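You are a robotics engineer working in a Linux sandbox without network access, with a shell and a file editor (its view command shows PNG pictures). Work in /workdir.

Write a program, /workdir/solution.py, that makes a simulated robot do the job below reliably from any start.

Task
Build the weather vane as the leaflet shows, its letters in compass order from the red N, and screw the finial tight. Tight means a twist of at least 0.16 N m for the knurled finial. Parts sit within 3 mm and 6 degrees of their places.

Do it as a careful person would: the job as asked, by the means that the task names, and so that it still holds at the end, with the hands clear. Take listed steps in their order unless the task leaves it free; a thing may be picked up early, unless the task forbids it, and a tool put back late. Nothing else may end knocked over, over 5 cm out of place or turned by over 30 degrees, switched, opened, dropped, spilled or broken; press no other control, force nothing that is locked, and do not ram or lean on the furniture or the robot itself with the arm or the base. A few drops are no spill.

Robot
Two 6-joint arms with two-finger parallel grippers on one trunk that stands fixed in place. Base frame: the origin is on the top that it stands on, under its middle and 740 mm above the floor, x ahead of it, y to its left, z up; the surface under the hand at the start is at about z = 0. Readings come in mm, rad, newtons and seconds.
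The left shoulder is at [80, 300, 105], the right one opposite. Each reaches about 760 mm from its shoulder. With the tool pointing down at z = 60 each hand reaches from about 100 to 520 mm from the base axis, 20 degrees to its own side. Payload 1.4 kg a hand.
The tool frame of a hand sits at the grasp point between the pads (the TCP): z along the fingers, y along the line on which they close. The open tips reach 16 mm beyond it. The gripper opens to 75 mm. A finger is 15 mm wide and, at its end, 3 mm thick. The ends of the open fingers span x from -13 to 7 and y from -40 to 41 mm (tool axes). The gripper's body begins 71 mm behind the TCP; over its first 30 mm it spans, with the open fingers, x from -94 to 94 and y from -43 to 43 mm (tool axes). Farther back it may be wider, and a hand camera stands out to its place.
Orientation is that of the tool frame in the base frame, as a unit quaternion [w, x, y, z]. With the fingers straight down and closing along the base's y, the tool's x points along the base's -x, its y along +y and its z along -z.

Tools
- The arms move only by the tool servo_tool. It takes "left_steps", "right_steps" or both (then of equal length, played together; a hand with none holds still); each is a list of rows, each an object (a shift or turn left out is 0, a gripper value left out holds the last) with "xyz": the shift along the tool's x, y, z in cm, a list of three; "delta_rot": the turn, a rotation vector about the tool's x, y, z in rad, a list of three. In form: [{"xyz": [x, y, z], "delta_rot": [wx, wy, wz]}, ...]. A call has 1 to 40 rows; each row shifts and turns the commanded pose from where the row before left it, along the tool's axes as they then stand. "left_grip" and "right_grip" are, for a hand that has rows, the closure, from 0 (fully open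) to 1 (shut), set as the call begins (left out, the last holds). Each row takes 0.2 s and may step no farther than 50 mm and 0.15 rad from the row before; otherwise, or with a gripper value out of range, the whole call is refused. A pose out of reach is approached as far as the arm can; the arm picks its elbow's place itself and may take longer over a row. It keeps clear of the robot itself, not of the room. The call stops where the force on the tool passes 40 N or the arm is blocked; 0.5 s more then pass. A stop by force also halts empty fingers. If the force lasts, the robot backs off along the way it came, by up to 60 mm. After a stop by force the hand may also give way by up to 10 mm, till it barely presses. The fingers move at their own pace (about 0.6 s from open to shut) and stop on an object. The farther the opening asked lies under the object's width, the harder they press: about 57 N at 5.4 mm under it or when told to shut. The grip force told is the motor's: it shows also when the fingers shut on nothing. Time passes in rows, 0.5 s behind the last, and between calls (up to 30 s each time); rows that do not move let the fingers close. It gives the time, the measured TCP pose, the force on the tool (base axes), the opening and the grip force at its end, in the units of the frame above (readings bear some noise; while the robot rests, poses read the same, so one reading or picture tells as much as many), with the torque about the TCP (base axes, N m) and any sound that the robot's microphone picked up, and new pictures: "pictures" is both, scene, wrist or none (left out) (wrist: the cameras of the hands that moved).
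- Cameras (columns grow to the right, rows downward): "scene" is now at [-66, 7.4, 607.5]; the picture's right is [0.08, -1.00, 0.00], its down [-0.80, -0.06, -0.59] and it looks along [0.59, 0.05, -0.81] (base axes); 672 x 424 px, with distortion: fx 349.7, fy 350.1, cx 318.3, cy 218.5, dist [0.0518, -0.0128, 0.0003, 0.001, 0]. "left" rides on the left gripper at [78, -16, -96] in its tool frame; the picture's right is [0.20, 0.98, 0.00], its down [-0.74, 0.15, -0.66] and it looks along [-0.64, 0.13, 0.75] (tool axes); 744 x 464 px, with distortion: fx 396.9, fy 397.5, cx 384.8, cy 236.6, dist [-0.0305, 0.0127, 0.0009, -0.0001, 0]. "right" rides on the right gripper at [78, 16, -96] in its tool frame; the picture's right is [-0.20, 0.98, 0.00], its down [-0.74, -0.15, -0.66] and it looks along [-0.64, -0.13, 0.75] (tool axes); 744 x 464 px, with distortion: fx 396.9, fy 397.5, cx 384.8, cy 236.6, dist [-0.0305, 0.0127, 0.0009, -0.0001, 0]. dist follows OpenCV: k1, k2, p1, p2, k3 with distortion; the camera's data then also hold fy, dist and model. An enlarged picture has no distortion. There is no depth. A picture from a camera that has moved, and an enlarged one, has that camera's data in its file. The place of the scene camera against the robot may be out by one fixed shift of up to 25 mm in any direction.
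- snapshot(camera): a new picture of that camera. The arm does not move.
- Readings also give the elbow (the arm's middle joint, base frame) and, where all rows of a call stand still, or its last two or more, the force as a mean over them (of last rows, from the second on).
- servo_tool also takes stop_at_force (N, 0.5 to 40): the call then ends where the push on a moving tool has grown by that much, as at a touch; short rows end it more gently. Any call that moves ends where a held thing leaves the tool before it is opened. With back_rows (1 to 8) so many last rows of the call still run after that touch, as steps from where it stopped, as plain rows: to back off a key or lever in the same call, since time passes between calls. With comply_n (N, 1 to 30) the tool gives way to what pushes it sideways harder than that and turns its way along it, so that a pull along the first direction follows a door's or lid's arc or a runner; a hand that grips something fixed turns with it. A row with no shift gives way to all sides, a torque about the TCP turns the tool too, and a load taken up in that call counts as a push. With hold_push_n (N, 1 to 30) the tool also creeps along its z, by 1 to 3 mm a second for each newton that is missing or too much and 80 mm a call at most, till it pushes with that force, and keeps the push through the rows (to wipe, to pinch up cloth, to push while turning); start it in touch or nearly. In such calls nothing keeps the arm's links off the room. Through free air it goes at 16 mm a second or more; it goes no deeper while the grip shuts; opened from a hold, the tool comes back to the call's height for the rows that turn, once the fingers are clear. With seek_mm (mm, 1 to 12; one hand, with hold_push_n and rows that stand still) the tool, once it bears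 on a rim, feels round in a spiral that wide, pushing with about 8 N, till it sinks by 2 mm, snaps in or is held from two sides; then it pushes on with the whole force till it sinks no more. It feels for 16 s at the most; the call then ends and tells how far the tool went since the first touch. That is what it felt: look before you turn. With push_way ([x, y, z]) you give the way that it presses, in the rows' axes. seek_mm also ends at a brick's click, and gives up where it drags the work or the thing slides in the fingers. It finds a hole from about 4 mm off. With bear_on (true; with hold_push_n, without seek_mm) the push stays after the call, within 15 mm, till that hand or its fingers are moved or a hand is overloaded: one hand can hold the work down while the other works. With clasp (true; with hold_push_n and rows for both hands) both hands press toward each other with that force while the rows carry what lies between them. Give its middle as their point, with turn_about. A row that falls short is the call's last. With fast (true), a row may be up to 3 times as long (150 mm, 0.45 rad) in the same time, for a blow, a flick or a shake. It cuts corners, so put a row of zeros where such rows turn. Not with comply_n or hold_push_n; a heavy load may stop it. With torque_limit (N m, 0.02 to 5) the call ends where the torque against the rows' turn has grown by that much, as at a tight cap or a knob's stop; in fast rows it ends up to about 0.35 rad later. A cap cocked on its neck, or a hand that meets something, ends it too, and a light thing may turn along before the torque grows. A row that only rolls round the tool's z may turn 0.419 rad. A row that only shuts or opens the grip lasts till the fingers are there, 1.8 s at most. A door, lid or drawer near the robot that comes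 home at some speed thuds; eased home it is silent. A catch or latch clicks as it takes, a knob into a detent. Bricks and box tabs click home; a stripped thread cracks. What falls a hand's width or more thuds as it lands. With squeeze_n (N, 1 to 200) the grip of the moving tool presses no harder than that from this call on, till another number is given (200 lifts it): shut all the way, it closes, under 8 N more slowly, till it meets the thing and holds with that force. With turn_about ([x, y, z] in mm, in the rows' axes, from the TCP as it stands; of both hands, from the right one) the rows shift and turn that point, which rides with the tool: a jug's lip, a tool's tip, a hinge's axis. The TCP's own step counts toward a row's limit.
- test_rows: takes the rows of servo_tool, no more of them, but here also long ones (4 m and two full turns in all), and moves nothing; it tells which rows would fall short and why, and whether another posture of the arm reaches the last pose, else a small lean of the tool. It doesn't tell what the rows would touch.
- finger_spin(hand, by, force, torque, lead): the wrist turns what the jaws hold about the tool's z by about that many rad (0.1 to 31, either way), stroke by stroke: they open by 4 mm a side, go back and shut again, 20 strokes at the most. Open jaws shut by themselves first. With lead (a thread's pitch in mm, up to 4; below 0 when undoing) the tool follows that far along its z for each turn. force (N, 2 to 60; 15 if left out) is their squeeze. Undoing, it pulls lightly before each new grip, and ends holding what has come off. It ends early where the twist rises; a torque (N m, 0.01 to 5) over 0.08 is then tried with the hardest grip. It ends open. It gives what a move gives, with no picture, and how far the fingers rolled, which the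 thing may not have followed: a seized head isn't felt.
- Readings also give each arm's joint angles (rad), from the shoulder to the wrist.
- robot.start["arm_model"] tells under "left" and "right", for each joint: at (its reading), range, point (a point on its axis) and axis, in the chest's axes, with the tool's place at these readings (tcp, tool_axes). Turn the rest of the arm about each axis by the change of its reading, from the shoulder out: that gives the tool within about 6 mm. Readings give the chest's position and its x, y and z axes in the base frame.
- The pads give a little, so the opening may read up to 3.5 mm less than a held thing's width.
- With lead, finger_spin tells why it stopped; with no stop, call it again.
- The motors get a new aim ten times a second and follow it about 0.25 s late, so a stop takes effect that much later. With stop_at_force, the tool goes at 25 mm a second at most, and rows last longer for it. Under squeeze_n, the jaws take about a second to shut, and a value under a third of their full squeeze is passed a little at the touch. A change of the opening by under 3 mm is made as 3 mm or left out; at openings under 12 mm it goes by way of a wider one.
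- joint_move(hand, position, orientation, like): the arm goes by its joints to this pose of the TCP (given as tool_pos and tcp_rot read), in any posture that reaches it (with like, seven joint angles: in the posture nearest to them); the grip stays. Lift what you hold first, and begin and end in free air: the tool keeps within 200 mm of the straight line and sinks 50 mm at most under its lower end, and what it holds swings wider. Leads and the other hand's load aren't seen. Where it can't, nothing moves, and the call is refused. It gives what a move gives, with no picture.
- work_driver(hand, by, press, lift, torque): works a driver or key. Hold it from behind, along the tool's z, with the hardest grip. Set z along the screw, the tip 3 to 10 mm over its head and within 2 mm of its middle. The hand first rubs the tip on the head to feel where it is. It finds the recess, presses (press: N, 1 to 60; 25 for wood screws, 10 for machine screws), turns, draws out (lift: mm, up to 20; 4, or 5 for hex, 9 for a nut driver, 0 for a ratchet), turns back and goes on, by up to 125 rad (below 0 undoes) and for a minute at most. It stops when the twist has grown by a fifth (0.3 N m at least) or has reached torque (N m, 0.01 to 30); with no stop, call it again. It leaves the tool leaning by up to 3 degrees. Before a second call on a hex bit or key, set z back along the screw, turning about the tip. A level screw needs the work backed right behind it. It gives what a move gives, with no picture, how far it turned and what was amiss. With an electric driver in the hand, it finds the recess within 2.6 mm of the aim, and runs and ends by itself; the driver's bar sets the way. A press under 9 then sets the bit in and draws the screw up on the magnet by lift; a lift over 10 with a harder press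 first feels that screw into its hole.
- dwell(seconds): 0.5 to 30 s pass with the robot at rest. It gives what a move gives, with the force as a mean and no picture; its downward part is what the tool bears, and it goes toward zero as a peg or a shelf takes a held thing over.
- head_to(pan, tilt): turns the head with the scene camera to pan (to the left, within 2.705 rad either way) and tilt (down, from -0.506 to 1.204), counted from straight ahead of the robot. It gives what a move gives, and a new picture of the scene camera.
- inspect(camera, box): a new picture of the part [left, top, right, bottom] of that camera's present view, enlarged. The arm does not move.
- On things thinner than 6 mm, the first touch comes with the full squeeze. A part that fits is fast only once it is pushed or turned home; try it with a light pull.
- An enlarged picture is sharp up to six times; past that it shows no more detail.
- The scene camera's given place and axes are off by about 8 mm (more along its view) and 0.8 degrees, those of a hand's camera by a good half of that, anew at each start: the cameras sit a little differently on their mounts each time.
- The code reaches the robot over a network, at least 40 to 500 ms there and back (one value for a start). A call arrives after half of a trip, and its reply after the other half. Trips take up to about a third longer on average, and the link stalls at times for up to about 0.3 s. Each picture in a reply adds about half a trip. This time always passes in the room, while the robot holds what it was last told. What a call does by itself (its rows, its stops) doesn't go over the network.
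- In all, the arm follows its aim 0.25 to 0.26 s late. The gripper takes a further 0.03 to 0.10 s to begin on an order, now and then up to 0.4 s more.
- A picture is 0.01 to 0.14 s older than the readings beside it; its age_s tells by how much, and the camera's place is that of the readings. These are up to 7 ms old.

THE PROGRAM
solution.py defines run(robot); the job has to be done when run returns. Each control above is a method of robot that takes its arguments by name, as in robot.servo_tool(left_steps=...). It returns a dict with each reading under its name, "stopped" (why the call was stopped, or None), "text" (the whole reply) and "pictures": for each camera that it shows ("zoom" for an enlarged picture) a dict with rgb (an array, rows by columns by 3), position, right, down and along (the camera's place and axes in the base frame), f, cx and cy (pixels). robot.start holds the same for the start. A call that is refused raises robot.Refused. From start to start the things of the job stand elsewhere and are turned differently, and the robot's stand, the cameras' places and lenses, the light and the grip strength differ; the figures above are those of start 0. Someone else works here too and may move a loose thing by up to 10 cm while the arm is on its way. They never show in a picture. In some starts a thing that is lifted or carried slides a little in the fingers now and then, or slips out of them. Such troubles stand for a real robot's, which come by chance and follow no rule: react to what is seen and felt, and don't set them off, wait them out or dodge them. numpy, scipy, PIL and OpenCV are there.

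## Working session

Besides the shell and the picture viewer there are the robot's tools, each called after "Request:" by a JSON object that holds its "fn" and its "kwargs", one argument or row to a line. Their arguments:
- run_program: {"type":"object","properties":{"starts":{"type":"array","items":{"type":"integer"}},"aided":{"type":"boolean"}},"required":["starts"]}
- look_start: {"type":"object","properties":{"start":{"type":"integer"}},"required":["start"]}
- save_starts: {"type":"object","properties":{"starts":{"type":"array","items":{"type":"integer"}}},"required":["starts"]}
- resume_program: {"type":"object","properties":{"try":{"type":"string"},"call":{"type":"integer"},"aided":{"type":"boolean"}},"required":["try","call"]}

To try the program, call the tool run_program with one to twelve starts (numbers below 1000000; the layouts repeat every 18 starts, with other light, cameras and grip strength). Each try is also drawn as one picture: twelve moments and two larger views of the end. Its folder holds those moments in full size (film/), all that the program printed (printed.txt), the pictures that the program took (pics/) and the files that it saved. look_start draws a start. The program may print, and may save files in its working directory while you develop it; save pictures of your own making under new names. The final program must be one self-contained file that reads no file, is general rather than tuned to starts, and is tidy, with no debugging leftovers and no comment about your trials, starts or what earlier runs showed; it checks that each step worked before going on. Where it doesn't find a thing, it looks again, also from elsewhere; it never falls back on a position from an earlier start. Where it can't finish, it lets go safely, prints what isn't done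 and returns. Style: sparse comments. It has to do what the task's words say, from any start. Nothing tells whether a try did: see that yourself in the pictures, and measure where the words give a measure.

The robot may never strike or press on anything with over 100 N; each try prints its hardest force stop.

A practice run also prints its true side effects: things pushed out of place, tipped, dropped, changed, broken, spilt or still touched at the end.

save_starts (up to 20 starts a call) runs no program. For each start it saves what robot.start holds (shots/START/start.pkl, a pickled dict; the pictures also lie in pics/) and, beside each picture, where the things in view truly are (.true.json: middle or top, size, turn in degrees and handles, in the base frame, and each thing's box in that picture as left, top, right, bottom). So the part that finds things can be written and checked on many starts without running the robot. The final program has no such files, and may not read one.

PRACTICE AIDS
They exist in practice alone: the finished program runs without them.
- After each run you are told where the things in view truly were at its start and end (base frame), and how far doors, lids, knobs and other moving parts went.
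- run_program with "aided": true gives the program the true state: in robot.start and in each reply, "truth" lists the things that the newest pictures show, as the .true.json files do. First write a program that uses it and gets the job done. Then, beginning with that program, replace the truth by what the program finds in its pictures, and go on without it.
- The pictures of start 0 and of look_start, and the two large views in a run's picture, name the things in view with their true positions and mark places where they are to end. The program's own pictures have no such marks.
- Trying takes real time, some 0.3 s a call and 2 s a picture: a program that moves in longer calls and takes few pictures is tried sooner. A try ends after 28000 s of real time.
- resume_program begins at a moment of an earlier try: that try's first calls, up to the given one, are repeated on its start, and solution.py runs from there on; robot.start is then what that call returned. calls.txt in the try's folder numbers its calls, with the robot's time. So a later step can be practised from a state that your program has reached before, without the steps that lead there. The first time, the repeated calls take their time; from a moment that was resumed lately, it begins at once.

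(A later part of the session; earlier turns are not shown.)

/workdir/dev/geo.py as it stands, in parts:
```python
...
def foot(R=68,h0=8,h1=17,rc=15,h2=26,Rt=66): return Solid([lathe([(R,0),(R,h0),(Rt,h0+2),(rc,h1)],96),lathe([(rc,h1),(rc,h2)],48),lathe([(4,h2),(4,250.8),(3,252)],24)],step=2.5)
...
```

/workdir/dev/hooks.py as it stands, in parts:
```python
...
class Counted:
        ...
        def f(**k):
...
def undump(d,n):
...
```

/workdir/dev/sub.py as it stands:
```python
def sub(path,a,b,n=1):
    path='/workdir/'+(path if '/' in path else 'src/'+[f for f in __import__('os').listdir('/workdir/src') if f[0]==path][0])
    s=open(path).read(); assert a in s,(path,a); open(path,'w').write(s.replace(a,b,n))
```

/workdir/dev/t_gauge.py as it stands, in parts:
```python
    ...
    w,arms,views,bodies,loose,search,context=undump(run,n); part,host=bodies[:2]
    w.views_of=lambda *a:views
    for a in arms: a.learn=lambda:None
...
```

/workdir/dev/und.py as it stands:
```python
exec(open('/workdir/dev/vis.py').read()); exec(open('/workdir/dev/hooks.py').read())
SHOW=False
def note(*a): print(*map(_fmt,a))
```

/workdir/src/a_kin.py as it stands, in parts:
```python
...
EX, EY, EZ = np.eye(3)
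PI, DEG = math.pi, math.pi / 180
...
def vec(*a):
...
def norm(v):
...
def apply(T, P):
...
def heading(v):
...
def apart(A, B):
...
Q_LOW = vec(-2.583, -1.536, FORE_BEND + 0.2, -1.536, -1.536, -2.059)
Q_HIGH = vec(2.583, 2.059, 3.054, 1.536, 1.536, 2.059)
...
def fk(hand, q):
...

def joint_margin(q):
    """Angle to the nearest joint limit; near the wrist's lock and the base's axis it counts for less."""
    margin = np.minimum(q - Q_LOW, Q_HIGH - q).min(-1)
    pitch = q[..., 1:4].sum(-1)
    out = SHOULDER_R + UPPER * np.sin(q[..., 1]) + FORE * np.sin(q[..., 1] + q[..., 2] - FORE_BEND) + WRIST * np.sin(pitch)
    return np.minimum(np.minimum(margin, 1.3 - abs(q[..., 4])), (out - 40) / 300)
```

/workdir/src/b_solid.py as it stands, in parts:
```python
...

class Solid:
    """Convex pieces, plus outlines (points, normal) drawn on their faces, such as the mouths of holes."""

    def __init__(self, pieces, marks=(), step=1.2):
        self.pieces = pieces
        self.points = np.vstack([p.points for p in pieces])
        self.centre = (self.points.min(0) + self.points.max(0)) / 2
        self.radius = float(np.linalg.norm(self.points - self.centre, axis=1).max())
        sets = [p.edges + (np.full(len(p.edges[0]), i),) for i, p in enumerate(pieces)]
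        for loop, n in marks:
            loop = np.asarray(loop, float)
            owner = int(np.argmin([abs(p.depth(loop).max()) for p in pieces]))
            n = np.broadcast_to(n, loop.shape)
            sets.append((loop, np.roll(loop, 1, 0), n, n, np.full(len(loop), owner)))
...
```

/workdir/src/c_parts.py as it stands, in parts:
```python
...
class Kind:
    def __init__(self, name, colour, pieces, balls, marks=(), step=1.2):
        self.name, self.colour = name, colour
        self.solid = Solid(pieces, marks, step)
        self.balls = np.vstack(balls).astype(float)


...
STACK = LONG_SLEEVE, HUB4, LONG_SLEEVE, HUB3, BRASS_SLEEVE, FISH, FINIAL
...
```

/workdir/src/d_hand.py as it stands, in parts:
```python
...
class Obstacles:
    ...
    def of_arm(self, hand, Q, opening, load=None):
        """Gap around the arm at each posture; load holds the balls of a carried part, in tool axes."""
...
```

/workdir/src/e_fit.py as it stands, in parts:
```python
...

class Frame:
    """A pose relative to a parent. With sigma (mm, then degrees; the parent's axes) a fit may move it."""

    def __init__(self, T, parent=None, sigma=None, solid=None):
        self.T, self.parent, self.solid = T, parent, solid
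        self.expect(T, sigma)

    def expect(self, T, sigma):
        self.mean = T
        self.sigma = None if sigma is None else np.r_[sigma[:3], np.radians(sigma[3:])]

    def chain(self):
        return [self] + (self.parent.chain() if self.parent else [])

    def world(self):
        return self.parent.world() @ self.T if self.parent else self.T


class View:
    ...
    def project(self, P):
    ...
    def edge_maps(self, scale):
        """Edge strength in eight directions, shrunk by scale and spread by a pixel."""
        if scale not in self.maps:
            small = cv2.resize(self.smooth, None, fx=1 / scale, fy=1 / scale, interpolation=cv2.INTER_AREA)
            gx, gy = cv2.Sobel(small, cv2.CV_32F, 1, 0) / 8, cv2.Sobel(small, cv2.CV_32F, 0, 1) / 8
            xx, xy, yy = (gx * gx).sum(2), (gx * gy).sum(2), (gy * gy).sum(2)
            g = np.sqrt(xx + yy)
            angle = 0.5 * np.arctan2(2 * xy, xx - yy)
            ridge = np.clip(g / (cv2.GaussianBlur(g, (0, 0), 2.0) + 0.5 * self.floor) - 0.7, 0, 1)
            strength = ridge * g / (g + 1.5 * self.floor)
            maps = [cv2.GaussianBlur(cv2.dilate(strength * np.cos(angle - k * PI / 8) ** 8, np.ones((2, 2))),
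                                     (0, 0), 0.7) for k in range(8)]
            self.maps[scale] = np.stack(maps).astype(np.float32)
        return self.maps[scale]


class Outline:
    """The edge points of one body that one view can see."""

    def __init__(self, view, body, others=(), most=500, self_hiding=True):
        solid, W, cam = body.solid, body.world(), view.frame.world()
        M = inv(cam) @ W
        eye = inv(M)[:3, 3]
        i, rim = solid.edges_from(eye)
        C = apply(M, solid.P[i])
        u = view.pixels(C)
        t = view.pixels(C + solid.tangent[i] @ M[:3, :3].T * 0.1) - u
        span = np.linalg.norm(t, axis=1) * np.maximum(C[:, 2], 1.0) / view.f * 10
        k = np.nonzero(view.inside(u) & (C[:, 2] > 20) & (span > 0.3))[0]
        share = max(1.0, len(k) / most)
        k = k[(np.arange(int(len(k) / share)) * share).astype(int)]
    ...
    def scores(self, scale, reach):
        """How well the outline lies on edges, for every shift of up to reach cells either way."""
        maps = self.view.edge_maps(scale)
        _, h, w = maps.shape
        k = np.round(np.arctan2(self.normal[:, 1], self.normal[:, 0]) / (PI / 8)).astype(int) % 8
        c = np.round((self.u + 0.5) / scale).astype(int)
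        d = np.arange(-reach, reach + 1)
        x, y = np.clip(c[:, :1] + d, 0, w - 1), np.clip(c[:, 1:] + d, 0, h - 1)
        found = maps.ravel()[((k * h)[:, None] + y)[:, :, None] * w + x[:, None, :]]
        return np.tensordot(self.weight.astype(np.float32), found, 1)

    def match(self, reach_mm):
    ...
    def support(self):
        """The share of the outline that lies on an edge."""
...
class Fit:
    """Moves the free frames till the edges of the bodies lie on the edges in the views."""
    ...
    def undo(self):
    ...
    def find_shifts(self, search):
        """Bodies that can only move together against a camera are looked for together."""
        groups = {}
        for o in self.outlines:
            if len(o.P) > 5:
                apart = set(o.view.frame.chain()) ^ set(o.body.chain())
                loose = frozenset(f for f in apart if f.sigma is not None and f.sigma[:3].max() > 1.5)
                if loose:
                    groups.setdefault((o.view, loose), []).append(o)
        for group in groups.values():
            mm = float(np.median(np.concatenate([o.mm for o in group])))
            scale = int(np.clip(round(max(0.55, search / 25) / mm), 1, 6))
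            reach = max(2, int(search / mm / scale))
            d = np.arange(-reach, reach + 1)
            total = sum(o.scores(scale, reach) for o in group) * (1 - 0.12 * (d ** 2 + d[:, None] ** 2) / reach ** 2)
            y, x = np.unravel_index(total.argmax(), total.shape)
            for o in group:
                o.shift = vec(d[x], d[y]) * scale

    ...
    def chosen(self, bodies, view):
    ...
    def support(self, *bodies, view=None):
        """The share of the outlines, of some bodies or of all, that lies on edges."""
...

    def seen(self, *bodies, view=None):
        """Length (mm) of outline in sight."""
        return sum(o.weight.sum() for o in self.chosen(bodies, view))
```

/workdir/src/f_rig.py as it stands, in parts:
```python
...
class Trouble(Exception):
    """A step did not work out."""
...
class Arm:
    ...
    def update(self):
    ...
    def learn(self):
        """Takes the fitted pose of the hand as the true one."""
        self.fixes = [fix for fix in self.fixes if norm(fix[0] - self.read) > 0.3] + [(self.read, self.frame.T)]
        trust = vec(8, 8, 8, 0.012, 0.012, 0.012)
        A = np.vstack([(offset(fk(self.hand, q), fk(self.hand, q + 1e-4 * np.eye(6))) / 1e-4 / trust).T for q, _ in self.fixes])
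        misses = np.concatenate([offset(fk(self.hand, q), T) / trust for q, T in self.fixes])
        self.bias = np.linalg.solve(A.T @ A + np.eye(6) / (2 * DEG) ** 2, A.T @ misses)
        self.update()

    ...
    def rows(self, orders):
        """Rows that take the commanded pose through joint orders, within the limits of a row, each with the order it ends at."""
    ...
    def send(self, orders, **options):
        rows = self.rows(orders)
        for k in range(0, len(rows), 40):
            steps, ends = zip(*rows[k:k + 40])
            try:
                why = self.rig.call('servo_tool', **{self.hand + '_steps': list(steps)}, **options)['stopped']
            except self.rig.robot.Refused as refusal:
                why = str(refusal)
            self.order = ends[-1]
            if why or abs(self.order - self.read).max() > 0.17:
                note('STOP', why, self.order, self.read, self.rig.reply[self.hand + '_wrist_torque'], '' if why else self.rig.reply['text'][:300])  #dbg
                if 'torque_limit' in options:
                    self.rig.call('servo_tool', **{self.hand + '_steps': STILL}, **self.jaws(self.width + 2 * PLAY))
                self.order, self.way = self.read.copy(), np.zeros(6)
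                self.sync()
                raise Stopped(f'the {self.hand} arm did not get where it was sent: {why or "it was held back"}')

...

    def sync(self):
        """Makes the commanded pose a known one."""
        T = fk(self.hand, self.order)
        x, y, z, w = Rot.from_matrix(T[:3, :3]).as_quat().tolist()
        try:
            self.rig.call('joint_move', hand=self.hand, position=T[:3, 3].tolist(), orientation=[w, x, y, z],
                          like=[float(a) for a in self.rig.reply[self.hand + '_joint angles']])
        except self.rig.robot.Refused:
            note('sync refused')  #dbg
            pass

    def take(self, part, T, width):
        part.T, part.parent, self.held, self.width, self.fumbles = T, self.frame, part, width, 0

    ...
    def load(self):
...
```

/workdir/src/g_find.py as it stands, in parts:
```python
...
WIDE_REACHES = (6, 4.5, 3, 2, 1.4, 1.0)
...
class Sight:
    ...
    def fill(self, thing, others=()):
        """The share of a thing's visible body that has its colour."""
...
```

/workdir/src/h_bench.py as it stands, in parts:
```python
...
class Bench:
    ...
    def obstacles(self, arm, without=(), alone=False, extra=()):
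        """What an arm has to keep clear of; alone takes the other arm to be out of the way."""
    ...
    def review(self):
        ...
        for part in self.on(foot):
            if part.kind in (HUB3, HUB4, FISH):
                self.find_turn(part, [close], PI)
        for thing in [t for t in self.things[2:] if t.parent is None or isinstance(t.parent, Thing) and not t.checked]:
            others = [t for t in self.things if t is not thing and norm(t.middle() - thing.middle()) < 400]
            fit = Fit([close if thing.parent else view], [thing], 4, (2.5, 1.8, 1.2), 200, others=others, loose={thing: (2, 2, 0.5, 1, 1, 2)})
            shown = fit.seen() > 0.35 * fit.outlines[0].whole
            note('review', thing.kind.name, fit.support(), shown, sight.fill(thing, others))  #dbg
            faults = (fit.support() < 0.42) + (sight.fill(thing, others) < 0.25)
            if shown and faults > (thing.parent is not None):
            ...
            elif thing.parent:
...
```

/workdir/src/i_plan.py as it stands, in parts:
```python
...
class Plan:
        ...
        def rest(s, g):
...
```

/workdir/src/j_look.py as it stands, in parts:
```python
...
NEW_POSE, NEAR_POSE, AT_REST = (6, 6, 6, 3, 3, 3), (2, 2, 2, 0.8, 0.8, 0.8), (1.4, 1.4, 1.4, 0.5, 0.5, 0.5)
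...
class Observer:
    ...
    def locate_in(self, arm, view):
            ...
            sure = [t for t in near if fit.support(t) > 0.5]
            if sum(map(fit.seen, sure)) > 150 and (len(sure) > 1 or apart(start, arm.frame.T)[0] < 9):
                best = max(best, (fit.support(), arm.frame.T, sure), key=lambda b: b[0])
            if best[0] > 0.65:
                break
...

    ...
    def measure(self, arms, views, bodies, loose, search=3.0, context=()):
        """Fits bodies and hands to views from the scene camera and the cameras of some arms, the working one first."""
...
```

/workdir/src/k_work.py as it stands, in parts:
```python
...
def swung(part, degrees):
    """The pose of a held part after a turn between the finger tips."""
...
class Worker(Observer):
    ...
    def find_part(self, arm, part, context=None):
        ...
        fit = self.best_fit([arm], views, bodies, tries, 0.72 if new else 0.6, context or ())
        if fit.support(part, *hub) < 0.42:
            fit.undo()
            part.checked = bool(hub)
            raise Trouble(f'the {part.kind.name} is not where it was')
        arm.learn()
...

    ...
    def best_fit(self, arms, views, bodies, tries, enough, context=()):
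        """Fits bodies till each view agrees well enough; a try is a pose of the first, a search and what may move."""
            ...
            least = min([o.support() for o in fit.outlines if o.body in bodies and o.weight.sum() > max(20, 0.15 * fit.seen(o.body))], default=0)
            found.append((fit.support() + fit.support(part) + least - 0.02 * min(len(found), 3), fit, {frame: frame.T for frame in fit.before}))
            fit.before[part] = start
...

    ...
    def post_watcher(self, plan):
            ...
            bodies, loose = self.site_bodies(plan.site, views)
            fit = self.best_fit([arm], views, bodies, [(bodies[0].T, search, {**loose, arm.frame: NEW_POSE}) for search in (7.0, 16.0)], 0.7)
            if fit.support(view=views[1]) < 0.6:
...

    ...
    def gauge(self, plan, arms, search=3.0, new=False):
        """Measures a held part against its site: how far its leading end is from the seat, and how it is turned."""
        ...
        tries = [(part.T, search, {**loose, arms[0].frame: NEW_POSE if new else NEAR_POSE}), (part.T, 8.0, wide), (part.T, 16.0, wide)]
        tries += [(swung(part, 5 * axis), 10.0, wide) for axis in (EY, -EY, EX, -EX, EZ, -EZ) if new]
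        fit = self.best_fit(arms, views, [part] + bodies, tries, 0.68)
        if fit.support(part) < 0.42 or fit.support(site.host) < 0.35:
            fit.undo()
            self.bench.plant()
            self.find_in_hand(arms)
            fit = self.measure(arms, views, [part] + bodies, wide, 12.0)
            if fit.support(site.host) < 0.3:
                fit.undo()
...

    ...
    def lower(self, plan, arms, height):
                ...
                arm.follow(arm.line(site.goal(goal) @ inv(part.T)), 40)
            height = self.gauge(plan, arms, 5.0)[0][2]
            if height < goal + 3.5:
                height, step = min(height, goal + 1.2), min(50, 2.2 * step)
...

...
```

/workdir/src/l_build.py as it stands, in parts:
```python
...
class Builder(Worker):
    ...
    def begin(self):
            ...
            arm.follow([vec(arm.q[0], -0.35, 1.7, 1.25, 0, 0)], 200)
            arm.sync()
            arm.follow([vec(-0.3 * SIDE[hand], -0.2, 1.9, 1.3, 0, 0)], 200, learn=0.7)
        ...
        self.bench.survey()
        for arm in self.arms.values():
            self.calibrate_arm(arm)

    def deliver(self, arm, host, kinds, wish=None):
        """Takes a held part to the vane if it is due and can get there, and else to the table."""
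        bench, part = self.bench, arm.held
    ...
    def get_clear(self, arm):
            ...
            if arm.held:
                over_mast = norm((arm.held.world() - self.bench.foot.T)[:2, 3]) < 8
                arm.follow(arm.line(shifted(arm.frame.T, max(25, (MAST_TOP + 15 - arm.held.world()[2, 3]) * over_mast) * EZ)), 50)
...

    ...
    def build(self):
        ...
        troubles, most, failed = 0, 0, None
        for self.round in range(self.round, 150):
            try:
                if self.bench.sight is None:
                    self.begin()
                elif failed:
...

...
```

```bash
cd /workdir; cat > /tmp/e.py <<'EOF'
exec(open('/workdir/dev/sub.py').read())
sub('b', '''class Solid:
    """Convex pieces, plus outlines (points, normal) drawn on their faces, such as the mouths of holes."""

    def __init__(self, pieces, marks=(), step=1.2):
        self.pieces = pieces
''', '''# weights on the logarithms of red, green and blue that make a colour stand out
DARK, COOL, WARM = (-0.4, -0.4, -0.4), (-5.0, 0.0, 5.0), (3.0, 0.0, -3.0)
TONES = {'dark': DARK, 'steel': COOL, 'green': COOL, 'paper': COOL, 'brass': WARM, 'copper': WARM, 'red': WARM, 'wood': WARM}


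class Solid:
    """Convex pieces, plus outlines (points, normal) drawn on their faces, such as the mouths of holes."""

    def __init__(self, pieces, marks=(), step=1.2, tone=DARK):
        self.pieces, self.tone = pieces, tone
''')
sub('c', "self.solid = Solid(pieces, marks, step)", "self.solid = Solid(pieces, marks, step, TONES[colour])")
sub('e', '''        return self.maps[scale]

''', '''        return self.maps[scale]

    def tone_map(self, tone, scale):
        if (tone, scale) not in self.maps:
            small = cv2.resize(self.smooth, None, fx=1 / scale, fy=1 / scale, interpolation=cv2.INTER_AREA)
            self.maps[tone, scale] = (np.log(small + 8) @ np.float32(tone))[None]
        return self.maps[tone, scale]


def patches(maps, layer, cells, reach):
    """The values of layered maps within reach of some cells."""
    _, h, w = maps.shape
    c, d = np.round(cells).astype(int), np.arange(-reach, reach + 1)
    x, y = np.clip(c[:, :1] + d, 0, w - 1), np.clip(c[:, 1:] + d, 0, h - 1)
    return maps.ravel()[(layer * h + y)[:, :, None] * w + x[:, None, :]]

''')
sub('e', '''        maps = self.view.edge_maps(scale)
        _, h, w = maps.shape
        k = np.round(np.arctan2(self.normal[:, 1], self.normal[:, 0]) / (PI / 8)).astype(int) % 8
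        c = np.round((self.u + 0.5) / scale).astype(int)
        d = np.arange(-reach, reach + 1)
        x, y = np.clip(c[:, :1] + d, 0, w - 1), np.clip(c[:, 1:] + d, 0, h - 1)
        found = maps.ravel()[((k * h)[:, None] + y)[:, :, None] * w + x[:, None, :]]
        return np.tensordot(self.weight.astype(np.float32), found, 1)
''', '''        sectors = np.round(heading(self.normal) / (PI / 8)).astype(int) % 8
        found = patches(self.view.edge_maps(scale), sectors[:, None], (self.u + 0.5) / scale, reach)
        return np.tensordot(self.weight.astype(np.float32), found, 1)

    def contrasts(self, scale, reach):
        """How well the body's colour stands out inside the outline, for every shift of up to reach cells either way."""
        cells = (self.view.project(apply(self.body.world(), self.P[self.rim])) + 0.5) / scale - 0.5
        step = (self.normal * np.maximum(1.6 / self.mm / scale, 1.2)[:, None])[self.rim]
        inner, outer = (patches(self.view.tone_map(self.body.solid.tone, scale), 0, cells + side * step, reach) for side in (-1, 1))
        return np.tensordot(self.weight[self.rim].astype(np.float32), np.clip(inner - outer, -0.5, 1), 1)
''')
sub('e', '''            total = sum(o.scores(scale, reach) for o in group) * (1 - 0.12 * (d ** 2 + d[:, None] ** 2) / reach ** 2)
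''', '''            total = sum(o.scores(scale, reach) + CONTRAST * o.contrasts(scale, reach) for o in group)
            total *= 1 - 0.12 * (d ** 2 + d[:, None] ** 2) / reach ** 2
''')
sub('e', '''class Frame:
''', '''CONTRAST = 0.3


class Frame:
''')
sub('e', '''    def seen(self, *bodies, view=None):''', '''    def contrast(self, *bodies, view=None):
        return sum(o.contrasts(2, 0).item() for o in self.chosen(bodies, view)) / max(self.seen(*bodies, view=view), 1e-9)

    def seen(self, *bodies, view=None):''')
EOF
python /tmp/e.py; cat > dev/t_contrast.py <<'EOF'
exec(open('/workdir/dev/und.py').read())
def note(*a): pass
import random
run=sys.argv[1]; d=glob.glob(f'/workdir/runs/{run}*')[0]
ns=sorted(int(os.path.basename(f)[1:4].rstrip('_')) for f in glob.glob(d+'/i*_measure.jpg') if len(os.path.basename(f).split('_')[0])==4)
if len(sys.argv)>3: ns=list(map(int,sys.argv[2:]))
else: random.seed(0); ns=sorted(random.sample(ns,int(sys.argv[2])))
for n in ns:
    res=[]
    for CONTRAST in (0,0.3):
        w,arms,views,bodies,loose,search,context=undump(run,n)
        fit=w.measure(arms,views,bodies,loose,search,context)
        res.append(([f.T for f in fit.before],[[(fit.support(b,view=v),fit.contrast(b,view=v),fit.seen(b,view=v)) for v in views] for b in bodies],fit.support()))
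    dm=max(apart(a,b)[0] for a,b in zip(res[0][0],res[1][0]))
    print(n,f's{search:.0f} d={dm:.1f} {res[0][2]:.2f}->{res[1][2]:.2f}',' | '.join(b.kind.name[:6]+' '+' '.join(f'{s:.2f}/{c:.2f}' if l>15 else '-' for s,c,l in r) for b,r in list(zip(bodies,res[1][1]))[:3]),flush=True)
EOF
grep -n "scores(" src/*.py | cut -c1-140; python dev/t_contrast.py 033_start51 18 19 21 27 28 29; python dev/t_contrast.py 033_start50 30
```

```text
src/e_fit.py:117:    def scores(self, scale, reach):
src/e_fit.py:217:            total = sum(o.scores(scale, reach) + CONTRAST * o.contrasts(scale, reach) for o in group)
src/g_find.py:161:                score = (outline.scores(scale, reach) / outline.weight.sum() + 0.35 * painted(cells[k], d, paint)
src/g_find.py:278:            score = outline.scores(2, 12)
src/h_bench.py:179:            frame = sum(o.scores(scale, reach) for o in round_parts)
src/h_bench.py:183:                total = frame + sum(o.scores(scale, reach) for o in outlines)
18 s7 d=1.9 0.69->0.69 foot 0.79/0.42 0.59/0.12
19 s16 d=1.0 0.66->0.67 foot 0.79/0.42 0.55/0.47
21 s9 d=0.0 0.70->0.70 long s 0.96/0.62 0.84/0.89
27 s9 d=0.1 0.60->0.60 long s 0.94/0.89 0.91/0.84 0.34/0.01 | foot 0.74/0.43 0.65/0.41 0.40/-0.11
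28 s8 d=1.4 0.60->0.60 long s 0.96/0.93 0.95/0.89 0.61/0.14 | foot 0.71/0.46 0.42/0.27 0.48/0.10
29 s16 d=11.1 0.62->0.59 long s 0.95/0.92 0.95/0.89 0.48/0.07 | foot 0.71/0.46 0.12/-0.14 0.50/0.39
37 s5 d=0.0 0.92->0.92 long s 0.94/0.39 0.90/0.83 | foot 0.93/0.47 0.93/-0.09
60 s16 d=0.0 0.86->0.86 four-w 0.87/0.25 0.83/0.65 | foot 0.97/0.54 0.69/0.66 | long s 0.86/0.42 0.83/0.60
74 s16 d=0.0 0.87->0.87 four-w 0.91/0.13 0.66/0.38 | foot 0.95/0.44 0.87/0.52 | long s 0.79/0.60 0.98/0.93
78 s20 d=0.1 0.74->0.73 south  0.85/0.86 0.67/0.56
79 s9 d=9.6 0.62->0.66 south  0.44/0.77 0.63/0.48
101 s8 d=0.0 0.83->0.83 south  0.81/0.77 0.65/0.50 0.83/0.74 | four-w 0.88/0.10 0.77/0.47 0.69/0.39 | foot 0.95/0.48 0.90/0.57 0.90/0.36
105 s16 d=0.0 0.84->0.84 south  0.77/0.77 0.63/0.47 0.82/0.76 | four-w 0.88/0.10 0.77/0.46 0.72/0.40 | foot 0.95/0.47 0.89/0.53 0.90/0.37
152 s9 d=0.0 0.87->0.87 letter 0.86/0.56 0.87/0.57
170 s8 d=0.0 0.85->0.85 north  0.72/0.51 0.63/0.53 0.79/0.73 | four-w 0.78/0.23 0.70/0.16 0.86/0.28 | foot 0.97/0.44 0.95/0.31 0.95/0.34
174 s16 d=0.0 0.86->0.86 north  0.61/0.57 0.70/0.53 0.82/0.78 | four-w 0.85/0.21 0.71/0.15 0.88/0.27 | foot 0.94/0.51 0.97/0.33 0.96/0.34
189 s9 d=0.1 0.74->0.75 four-w 0.67/0.21 0.70/0.26 | foot 0.93/0.15 0.90/0.32 | west l - 0.49/0.30
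205 s3 d=0.0 0.92->0.92 east l 0.92/0.78 0.93/0.77 | four-w 0.84/0.21 0.88/0.05 | foot 0.94/0.48 0.99/0.78
208 s3 d=0.0 0.92->0.92 east l 0.92/0.80 0.91/0.77 | four-w 0.81/0.17 0.90/-0.00 | foot 0.95/0.43 1.00/0.81
221 s9 d=0.0 0.96->0.96 long s 0.96/0.77 0.94/0.41
238 s5 d=0.0 0.90->0.90 long s 0.96/0.34 0.76/0.80 0.91/0.73 | foot 0.96/0.61 0.85/-0.34 1.00/1.00 | long s 0.91/0.64 - -
254 s5 d=0.0 0.87->0.87 three- 0.85/0.29 0.84/0.29 | foot 0.94/0.51 0.68/0.76 | long s - -
268 s3 d=0.0 0.89->0.89 wind c 0.79/0.42 0.92/0.41
278 s10 d=0.0 0.84->0.84 wind c 0.89/0.32 0.85/0.37 0.66/0.62 | three- 0.93/0.27 0.83/0.17 0.82/0.42 | foot 0.90/0.44 0.57/0.43 0.88/0.87
310 s3 d=0.0 0.89->0.89 wind c 0.89/-0.02 0.87/0.24 0.86/0.13 | three- - 0.90/0.28 0.95/0.43 | foot 0.66/0.39 0.96/0.38 -
313 s6 d=0.0 0.89->0.89 wind c 0.80/0.01 0.88/0.25 0.84/-0.00 | three- - 0.92/0.26 - | foot 0.89/0.28 0.96/0.36 -
318 s3 d=0.0 0.84->0.84 wind c 0.76/0.53 0.88/0.38
330 s10 d=0.0 0.96->0.96 brass  0.92/0.77 0.94/0.59
336 s9 d=0.0 0.75->0.75 wind c 1.00/0.10 0.81/0.55 | three- - 0.80/0.06 | foot 0.93/0.36 0.71/0.10
353 s9 d=0.9 0.75->0.75 wind c 0.59/0.35 0.67/0.40
369 s8 d=0.0 0.83->0.83 wind c 0.87/0.37 0.71/0.19 0.84/0.57 | three- 0.90/0.09 0.92/0.09 0.76/0.32 | foot 0.94/0.43 0.89/0.39 0.67/0.44
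381 s5 d=0.0 0.84->0.84 wind c 0.82/0.28 0.77/0.29 0.86/0.51 | three- 0.93/0.16 0.87/0.05 0.76/0.25 | foot 0.90/0.40 0.69/0.29 0.96/0.49
394 s3 d=0.0 0.91->0.91 brass  1.00/1.00 0.90/0.73 0.93/0.76 | foot 0.95/0.13 0.80/-0.03 0.87/0.33 | long s - - -
402 s7 d=0.0 0.92->0.92 brass  0.90/0.64 0.96/0.78 0.94/0.76 | foot 0.84/0.39 0.90/-0.19 0.92/0.59
443 s3 d=0.0 0.79->0.79 finial - 0.81/0.71 | foot - -
454 s5 d=0.0 0.82->0.82 finial - 0.75/0.71 | brass  - 0.99/0.89 | foot - -
```

```bash
cd /workdir; cat > /tmp/e.py <<'EOF'
exec(open('/workdir/dev/sub.py').read())
sub('k', "found.append((fit.support() + fit.support(part) + least - 0.02 * min(len(found), 3), fit, {frame: frame.T for frame in fit.before}))",
 """worth = fit.support() + fit.support(part) + least + 0.6 * fit.contrast(*bodies) - 0.02 * min(len(found), 3)
            found.append((worth, fit, {frame: frame.T for frame in fit.before}))""")
sub('k', """        tries += [(swung(part, 5 * axis), 10.0, wide) for axis in (EY, -EY, EX, -EX, EZ, -EZ) if new]
""", """        tries += [(swung(part, 5 * axis), 10.0, wide) for axis in (EY, -EY, EX, -EX, EZ, -EZ) if new] + [(part.T, 34.0, wide)] * new
""")
sub('dev/t_gauge.py', "w.views_of=lambda *a:views", "w.views_of=lambda *a:views; w.bench.plant=lambda:None")
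EOF
python /tmp/e.py; python dev/t_gauge.py 033_start51 27n 62n | cut -c1-200
```

```text
-- 27
measure ((long s (0.94/89 0.91/112 0.34/121)) (foot (0.74/144 0.65/58 0.40/124))) ([4.66 4.88 -0.86 3.65] [-0.31 -0.27 -0.46 0.35] [0.32 0.13 0 0] [-0.11 -0.3 0.19 1.38])
measure ((long s (0.96/80 0.95/102 0.61/121)) (foot (0.71/152 0.42/65 0.48/116))) ([9.64 4.78 -4.61 8.22] [7.5 -23.8 0.38 1.14] [-0.25 0.22 -0 0] [-0.04 -0.27 0.15 1.31])
measure ((long s (0.95/82 0.95/100 0.48/121)) (foot (0.71/152 0.12/62 0.50/126))) ([18.8 2.62 -9 1.17] [6.32 -14.6 -1.44 2.68] [-0.4 0.27 -0 0] [-0.03 -0.09 0.19 1.65])
measure ((long s (0.96/81 0.91/103 0.34/118)) (foot (0.70/152 0.41/65 0.56/124))) ([12.2 4.57 -4.63 7.49] [0.71 -2.9 -0.85 1.49] [-0.07 0.17 0 0] [-0.96 -0.13 2.36 4.07])
measure ((long s (0.97/80 0.93/102 0.63/121)) (foot (0.69/152 0.41/65 0.52/118))) ([9.83 4.83 -4.48 8.59] [8.49 -23.8 0.32 1.08] [-0.2 0.19 -0 0] [1.44 -0.4 -2.24 3.03])
measure ((long s (0.96/80 0.81/100 0.63/122)) (foot (0.71/152 0.42/64 0.50/118))) ([9.79 3.94 -4.71 5.46] [7.91 -24.2 0.41 1.2] [-0.27 0.22 -0 0] [-0.01 1.06 0.12 1.11])
measure ((long s (0.98/81 0.95/100 0.58/121)) (foot (0.69/151 0.43/64 0.49/120))) ([9.43 5.01 -4.58 8.85] [7.72 -23.2 0.13 1.26] [-0.3 0.21 -0 0] [0.15 -1.87 -0.04 2.47])
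measure ((long s (1.00/80 0.77/102 0.51/119)) (foot (0.73/152 0.21/62 0.53/118))) ([10.9 5.32 -4.7 5.17] [6.75 -20.8 -0.39 1.18] [-0.08 0.2 0 0] [0.65 -2.57 -0.57 2.75])
measure ((long s (0.99/80 0.52/113 0.64/122)) (foot (0.71/152 0.46/65 0.52/122))) ([10.4 2.85 -4.72 3.97] [7.25 -25 0.11 1.48] [-0.34 0.27 -0 0] [0.13 0.76 -0.12 1.21])
measure ((long s (0.32/90 0.92/111 0.92/125)) (foot (0.78/122 0.44/68 0.35/79))) ([-21.1 11.2 8.83 8.05] [-1.58 9.15 5.65 4.7] [0.14 0.21 -0 0] [0.1 -0.08 -0.14 1.32])
off [-13 0.05 -2.77] [0.2 -0.26 -7.57]
-- 62
measure ((long s (0.99/94 0.87/122 0.62/120)) (foot (0.61/105 0.00/0 0.70/95))) ([12.3 -5.01 -5.89 7.5] [-0.23 -1.66 -1.79 1.22] [-0.08 0.42 -0 0] [0.2 -0.13 -0.4 1.74])
measure ((long s (0.82/93 0.92/113 0.35/122)) (foot (0.60/105 0.00/0 0.49/68))) ([-1.96 -3.37 1.08 6.39] [0.77 -0.95 1.34 0.93] [0.04 0.41 -0 0] [0.34 -0.05 -0.47 0.4])
measure ((long s (0.99/93 0.92/114 0.64/122)) (foot (0.61/105 0.00/0 0.71/99))) ([11.3 -5.17 -5.9 6.77] [0.69 -4.9 -0.66 2.22] [-0.03 0.41 -0 0] [0.12 -0.08 -0.17 0.84])
measure ((long s (0.68/94 0.88/114 0.32/121)) (foot (0.60/105 0.00/0 0.57/68))) ([-3.65 -2.85 2.46 6.41] [-0.67 -3.41 1.23 2.66] [0.02 0.41 -0 0] [-0.74 0.13 1.59 4.48])
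measure ((long s (1.00/92 0.76/113 0.64/126)) (foot (0.61/105 0.00/0 0.47/68))) ([12.9 -6.31 -7.91 7.68] [4.18 -9.64 1.56 2.86] [-0.05 0.42 -0 0] [1.37 -0.33 -0.9 3.26])
measure ((long s (0.99/92 0.87/114 0.41/122)) (foot (0.61/105 0.00/0 0.52/68))) ([9.05 -5.57 -5.04 8.56] [0.99 -1.19 0.96 1.11] [-0 0.41 -0 0] [0.06 1.5 0.03 1.69])
measure ((long s (0.99/94 0.91/114 0.63/122)) (foot (0.62/105 0.00/0 0.51/68))) ([17 -6.02 -9.05 6.71] [4.45 -10.6 2.13 1.07] [-0.13 0.42 -0 0] [0.26 -1.77 -0.29 2.49])
measure ((long s (1.00/93 0.54/115 0.63/121)) (foot (0.61/105 0.00/0 0.49/66))) ([15.6 -3.57 -8.81 1.85] [5.13 -9.52 1.36 1.58] [-0.09 0.42 -0 0] [0.83 -1.73 -1.03 0.48])
measure ((long s (0.96/95 0.68/124 0.27/120)) (foot (0.60/105 0.00/0 0.57/68))) ([4.23 -4.79 -2.48 8.25] [0.7 -0.53 2.61 1.68] [0.01 0.41 -0 0] [-0.19 2.2 0.32 2.75])
measure ((long s (0.96/92 0.86/111 0.42/130)) (foot (0.61/105 0.00/0 0.32/26))) ([4.18 -4.9 -2.33 8.04] [-0.7 16.9 5.13 5.13] [0.09 0.4 -0 0] [0.02 -0.12 0.48 0.77])
off [-13.7 2.57 16.9] [-7.17 -0.08 -0.22]
```

View /tmp/m.png

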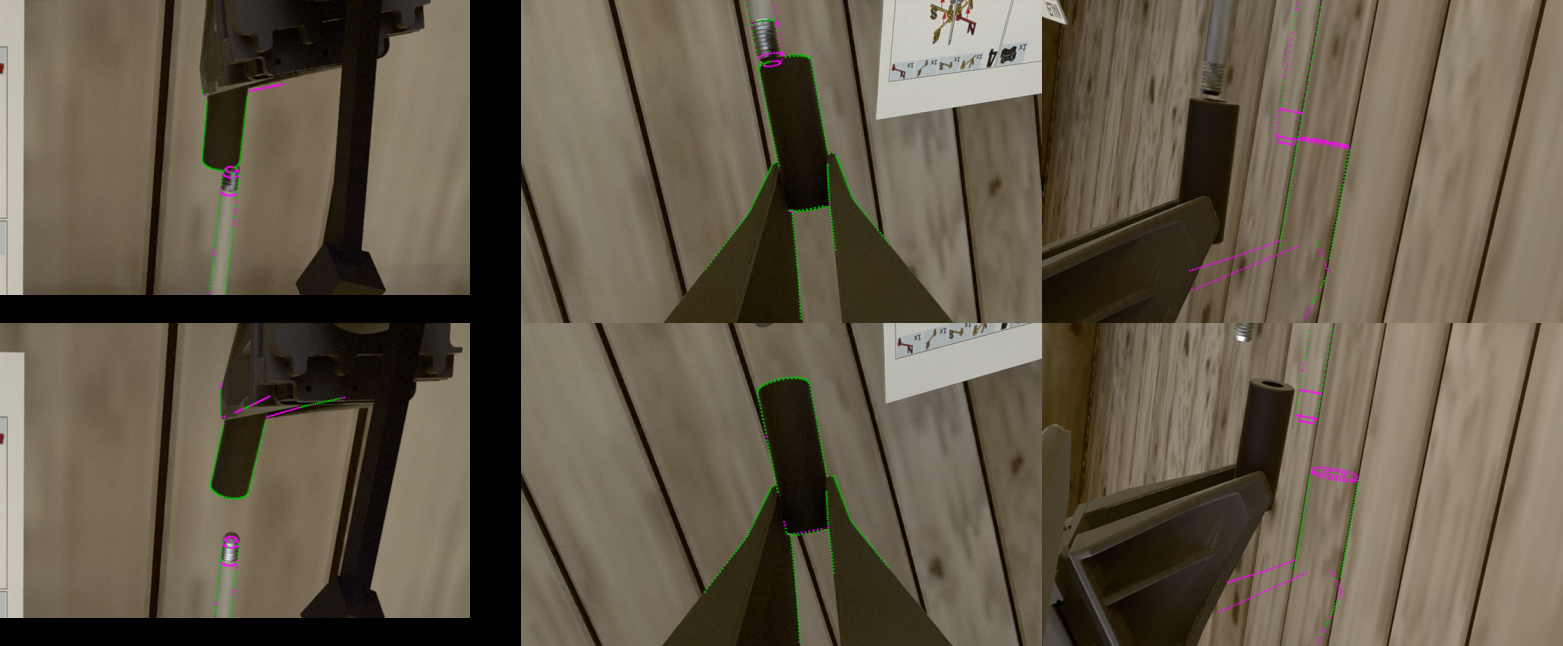

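```bash
cd /workdir; cat > /tmp/st.py <<'EOF'
import re,glob,numpy as np
for d in sorted(glob.glob('/workdir/runs/03[0-3]_*')+glob.glob('/workdir/runs/02[89]_*')):
    try: L=open(d+'/log.txt').read().split('\n')
    except: continue
    grp=[];out=[]
    for l in L:
        w=l.split(' ')
        if len(w)<4: continue
        if w[3]=='measure':
            m=re.search(r'\(\((.{1,6}) \(([^)]*)\)',l)
            if not m: continue
            v=[tuple(map(float,x.split('/'))) for x in m.group(2).split()]
            tot=sum(x[1] for x in v)
            vis=[(s,k) for k,(s,n) in enumerate(v) if n>max(30,0.15*tot)]
            if grp and grp[-1][3]!=w[1]: grp=[]
            grp.append((min(vis,default=(1,0)),w[2],m.group(1),w[1]))
        elif w[3]=='off' and grp:
            out.append(max(grp)); grp=[]
    if out: print(d.split('/')[-1],len(out),[f'{o[1]}:{o[2][:4]}:{o[0][0]}v{o[0][1]}' for o in out if o[0][0]<0.55][:14], L[-2][-60:])
EOF
python /tmp/st.py
```

```text
028_start0 99 [] 1475s c907 i263 END no hand gets at the wind cup 1345.2
028_start17 94 [] 2021s c1194 i401 END None 1776.9
028_start5 110 [] 1965s c1126 i394 END None 1663
028_start7 85 [] 1255s c803 i292 END no hand gets at the wind cup 1147.3
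029_start37 41 [] 59s c705 i278 END there is no place for the south letter 924
029_start39 31 [] s c619 i224 END there is no place for the south letter 751.5
029_start42 17 ['i109:sout:0.27v2', 'i114:sout:0.33v2', 'i133:sout:0.41v2', 'i152:sout:0.31v2'] s c400 i205 END there is no place for the south letter 561.6
029_start44 94 ['i34:long:0.44v1', 'i37:long:0.44v1', 'i40:long:0.42v1', 'i43:long:0.43v1', 'i46:long:0.46v1', 'i48:long:0.47v1', 'i180:east:0.38v0', 'i196:east:0.53v0', 'i200:east:0.48v0', 'i321:sout:0.54v2'] 2427s c1509 i659 END None 2411.3
029_start45 81 ['i134:west:0.44v0', 'i137:west:0.39v0', 'i350:thre:0.54v1', 'i352:thre:0.54v1', 'i355:thre:0.53v0', 'i357:thre:0.49v1', 'i362:thre:0.51v0'] c829 i373 END there is no place for the three-way hub 1222.3
029_start46 90 ['i261:wind:0.5v1'] 1964s c1197 i397 END None 2196.8
030_start42 15 [] 218s c376 i75 END (east sout long four) 616.3
031_start45 12 [] 77s c150 i28 END (long four) 285.9
033_start47 24 [] ft arm did not get where it was sent: it was held back 628.9
033_start48 112 [] 2675s c1863 i697 END None 2975.4
033_start49 143 ['i62:four:0.49v1', 'i65:four:0.44v1', 'i67:four:0.44v1', 'i70:four:0.41v1', 'i74:four:0.41v1', 'i81:four:0.53v1', 'i87:four:0.49v2', 'i90:four:0.48v2', 'i94:four:0.47v2', 'i97:four:0.42v2', 'i125:four:0.48v1', 'i131:four:0.48v1', 'i134:four:0.49v1', 'i137:four:0.45v1'] 2122s c1504 i591 END None 2446.4
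033_start50 104 [] 2011s c1270 i460 END None 2460.1
033_start51 97 ['i38:long:0.5v2', 'i40:long:0.47v2', 'i52:long:0.42v2', 'i54:long:0.49v2', 'i58:long:0.21v0', 'i87:long:0.37v2', 'i99:long:0.46v2', 'i107:long:0.35v2', 'i110:long:0.36v2', 'i115:long:0.4v2', 'i118:long:0.35v2', 'i121:long:0.4v2', 'i124:long:0.42v2', 'i129:long:0.35v2'] 935 i581 END the west letter is not where it was seen 1468.8
033_start52 76 [] 1474s c1028 i419 END no hand gets at the wind cup 1560.7
```

```bash
cd /workdir; cat > /tmp/e.py <<'EOF'
exec(open('/workdir/dev/sub.py').read())
# rig
sub('f', '''        """Takes the fitted pose of the hand as the true one."""
''', '''        """Takes the fitted pose of the hand as the true one."""
        if max(np.divide(apart(fk(self.hand, self.read), self.frame.T), (28, 11 * DEG))) > 1:
            self.update()
            raise Trouble(f'the {self.hand} hand seems too far from its readings')
''')
sub('f', "        rows = self.rows(orders)\n", "        rows = self.rows(in_range(orders))\n")
sub('f', '''                self.order, self.way = self.read.copy(), np.zeros(6)
                self.sync()
''', '''                self.way = np.zeros(6)
                if not self.sync(in_range(self.read)) and why:
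                    self.order = in_range(self.read)
''')
sub('f', '''    def sync(self):
        """Makes the commanded pose a known one."""
        T = fk(self.hand, self.order)
''', '''    def sync(self, order):
        """Makes the commanded pose a known one, if the robot will."""
        T = fk(self.hand, order)
''')
sub('f', '''            note('sync refused')  #dbg
            pass
''', '''            note('sync refused')  #dbg
            return False
        self.order = order
        return True
''')
sub('l', "arm.sync()", "arm.sync(arm.order)")
sub('a', '''def joint_margin(q):''', '''def in_range(q):
    return np.clip(q, Q_LOW - 0.02, Q_HIGH + 0.02)


def joint_margin(q):''')
# locate
sub('j', '''            if sum(map(fit.seen, sure)) > 150 and (len(sure) > 1 or apart(start, arm.frame.T)[0] < 9):
                best = max(best, (fit.support(), arm.frame.T, sure), key=lambda b: b[0])
''', '''            bounds = (9, 3.5 * DEG) if len(sure) < 2 else (12 + len(sure), (3.5 + 0.4 * len(sure)) * DEG)
            likely = max(np.divide(apart(start, arm.frame.T), bounds)) < 1 or len(sure) > 1 and not arm.fixes
            if likely and sum(map(fit.seen, sure)) > 150 and fit.crosswise(*sure) > 18:
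                best = max(best, (fit.support(), arm.frame.T, sure), key=lambda b: b[0])
''')
sub('e', '''    def seen(self, *bodies, view=None):''', '''    def crosswise(self, *bodies):
        """Length (mm) of outline that runs across the main direction of the rest."""
        return np.linalg.eigvalsh(sum(o.normal.T @ (o.normal * o.weight[:, None]) for o in self.chosen(bodies, None)))[0]

    def seen(self, *bodies, view=None):''')
sub('k', '''        if fit.support(part, *hub) < 0.42:
            fit.undo()
            part.checked = bool(hub)
''', '''        if fit.support(part, *hub) < 0.42 or fit.seen(part, *hub, view=views[0]) > 70 and fit.support(part, *hub, view=views[0]) < 0.3:
            fit.undo()
            part.checked = bool(hub)
''')
sub('k', "for search in (7.0, 16.0)], 0.7)", "for search in (7.0, 16.0, 28.0)], 0.7)")
sub('k', " for axis in (EY, -EY, EX, -EX, EZ, -EZ) if new] + [(part.T, 34.0, wide)] * new\n", " for axis in (EY, -EY, EX, -EX, EZ, -EZ) if new]\n")
sub('k', '''        fit = self.best_fit(arms, views, [part] + bodies, tries, 0.68)
''', '''        fit = self.best_fit(arms, views, [part] + bodies, tries, 0.68)
        if len(arms) > 1 and fit.seen(part, view=views[2]) > 30 and fit.support(part, view=views[2]) + fit.contrast(part, view=views[2]) < 0.85:
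            fit.undo()
            self.best_fit(arms[:1], views[:2], [part] + bodies, tries[:1], 0.68)
            Fit(views[2:], [part] + bodies + arms[0].fingers, 50, WIDE_REACHES, 150, loose={arms[1].frame: 2 * vec(*NEW_POSE)})
            fit = self.best_fit(arms, views, [part] + bodies, [(part.T, search, wide) for search in (5.0, 10.0)], 0.68)
''')
sub('k', '''            height = self.gauge(plan, arms, 5.0)[0][2]
''', '''            *beside, height = self.gauge(plan, arms, 5.0)[0]
            if norm(beside) > 7:
                raise Trouble(f'the {part.kind.name} went down beside its place')
''')
sub('l', "over_mast = norm((arm.held.world() - self.bench.foot.T)[:2, 3]) < 8", "over_mast = arm.held.kind in STACK and norm((arm.held.world() - self.bench.foot.T)[:2, 3]) < 30")
sub('h', "faults = (fit.support() < 0.42) + (sight.fill(thing, others) < 0.25)", "faults = (fit.support() < 0.42) + (fit.support() < 0.25) + (sight.fill(thing, others) < 0.25)")
sub('l', '''        for self.round in range(self.round, 150):
            try:
''', '''        for self.round in range(self.round, 150):
            learnt = {arm: (arm.fixes, arm.bias) for arm in self.arms.values()}
            try:
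''')
sub('l', '''                for arm in self.arms.values():
                    arm.fumbles += 1
''', '''                for arm in self.arms.values():
                    arm.fumbles += 1
                    if learnt[arm][0] and self.bench.obstacles(arm).of_arm(arm.hand, arm.q[None], arm.opening, arm.load())[0] > 12:
                        arm.fixes, arm.bias = learnt[arm]
''')
EOF
python /tmp/e.py; grep -n "WIDE_REACHES =" src/*.py; python dev/t_gauge.py 033_start51 27n 62n | cut -c1-200 | grep -B3 -E "^off"
```

```text
src/g_find.py:7:WIDE_REACHES = (6, 4.5, 3, 2, 1.4, 1.0)
measure ((long s (0.93/88 0.91/111)) (foot (0.74/144 0.59/64))) ([0.04 4.9 1.03 1.45] [0.21 0.17 0 0] [-0.14 -0.22 0.3 0.8])
measure ((long s (0.69/89 0.91/113 0.90/108)) (foot (0.74/139 0.87/61 0.62/89))) ([1.25 0.06 -1.08 1.63] [-0.05 -0.24 1.88 1.79] [0.32 -0.02 0 0] [0.18 0.1 -0.25 1.37])
measure ((long s (0.69/89 0.91/113 0.90/108)) (foot (0.74/139 0.87/61 0.62/89))) ([1.25 0.06 -1.08 1.63] [-0.05 -0.24 1.88 1.79] [0.32 -0.02 0 0] [0.18 0.1 -0.25 1.37])
off [-2.51 -4.51 1.51] [-0.54 -3.55 0.28]
--
measure ((long s (0.97/92 0.91/112)) (foot (0.60/105 0.00/0))) ([5.72 -5.08 -2.98 8.61] [0.05 0.41 -0 0] [0.41 -0.05 -0.5 1.49])
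measure ((long s (0.99/92 0.92/111 0.90/122)) (foot (0.60/105 0.00/0 0.43/25))) ([8.44 -1.27 -4.71 0.47] [1.72 -0.9 0.64 1.56] [0.03 0.04 0 0] [0.11 0.08 -0.31 0.41])
measure ((long s (0.99/92 0.92/111 0.90/122)) (foot (0.62/105 0.00/0 0.53/25))) ([8.53 -1.29 -4.76 0.48] [1.57 -0.67 0.42 1.56] [0.07 0.04 0 0] [0.11 0.08 -0.31 0.39])
off [-15.8 3.58 15.3] [-7.77 -0.96 5.22]
```

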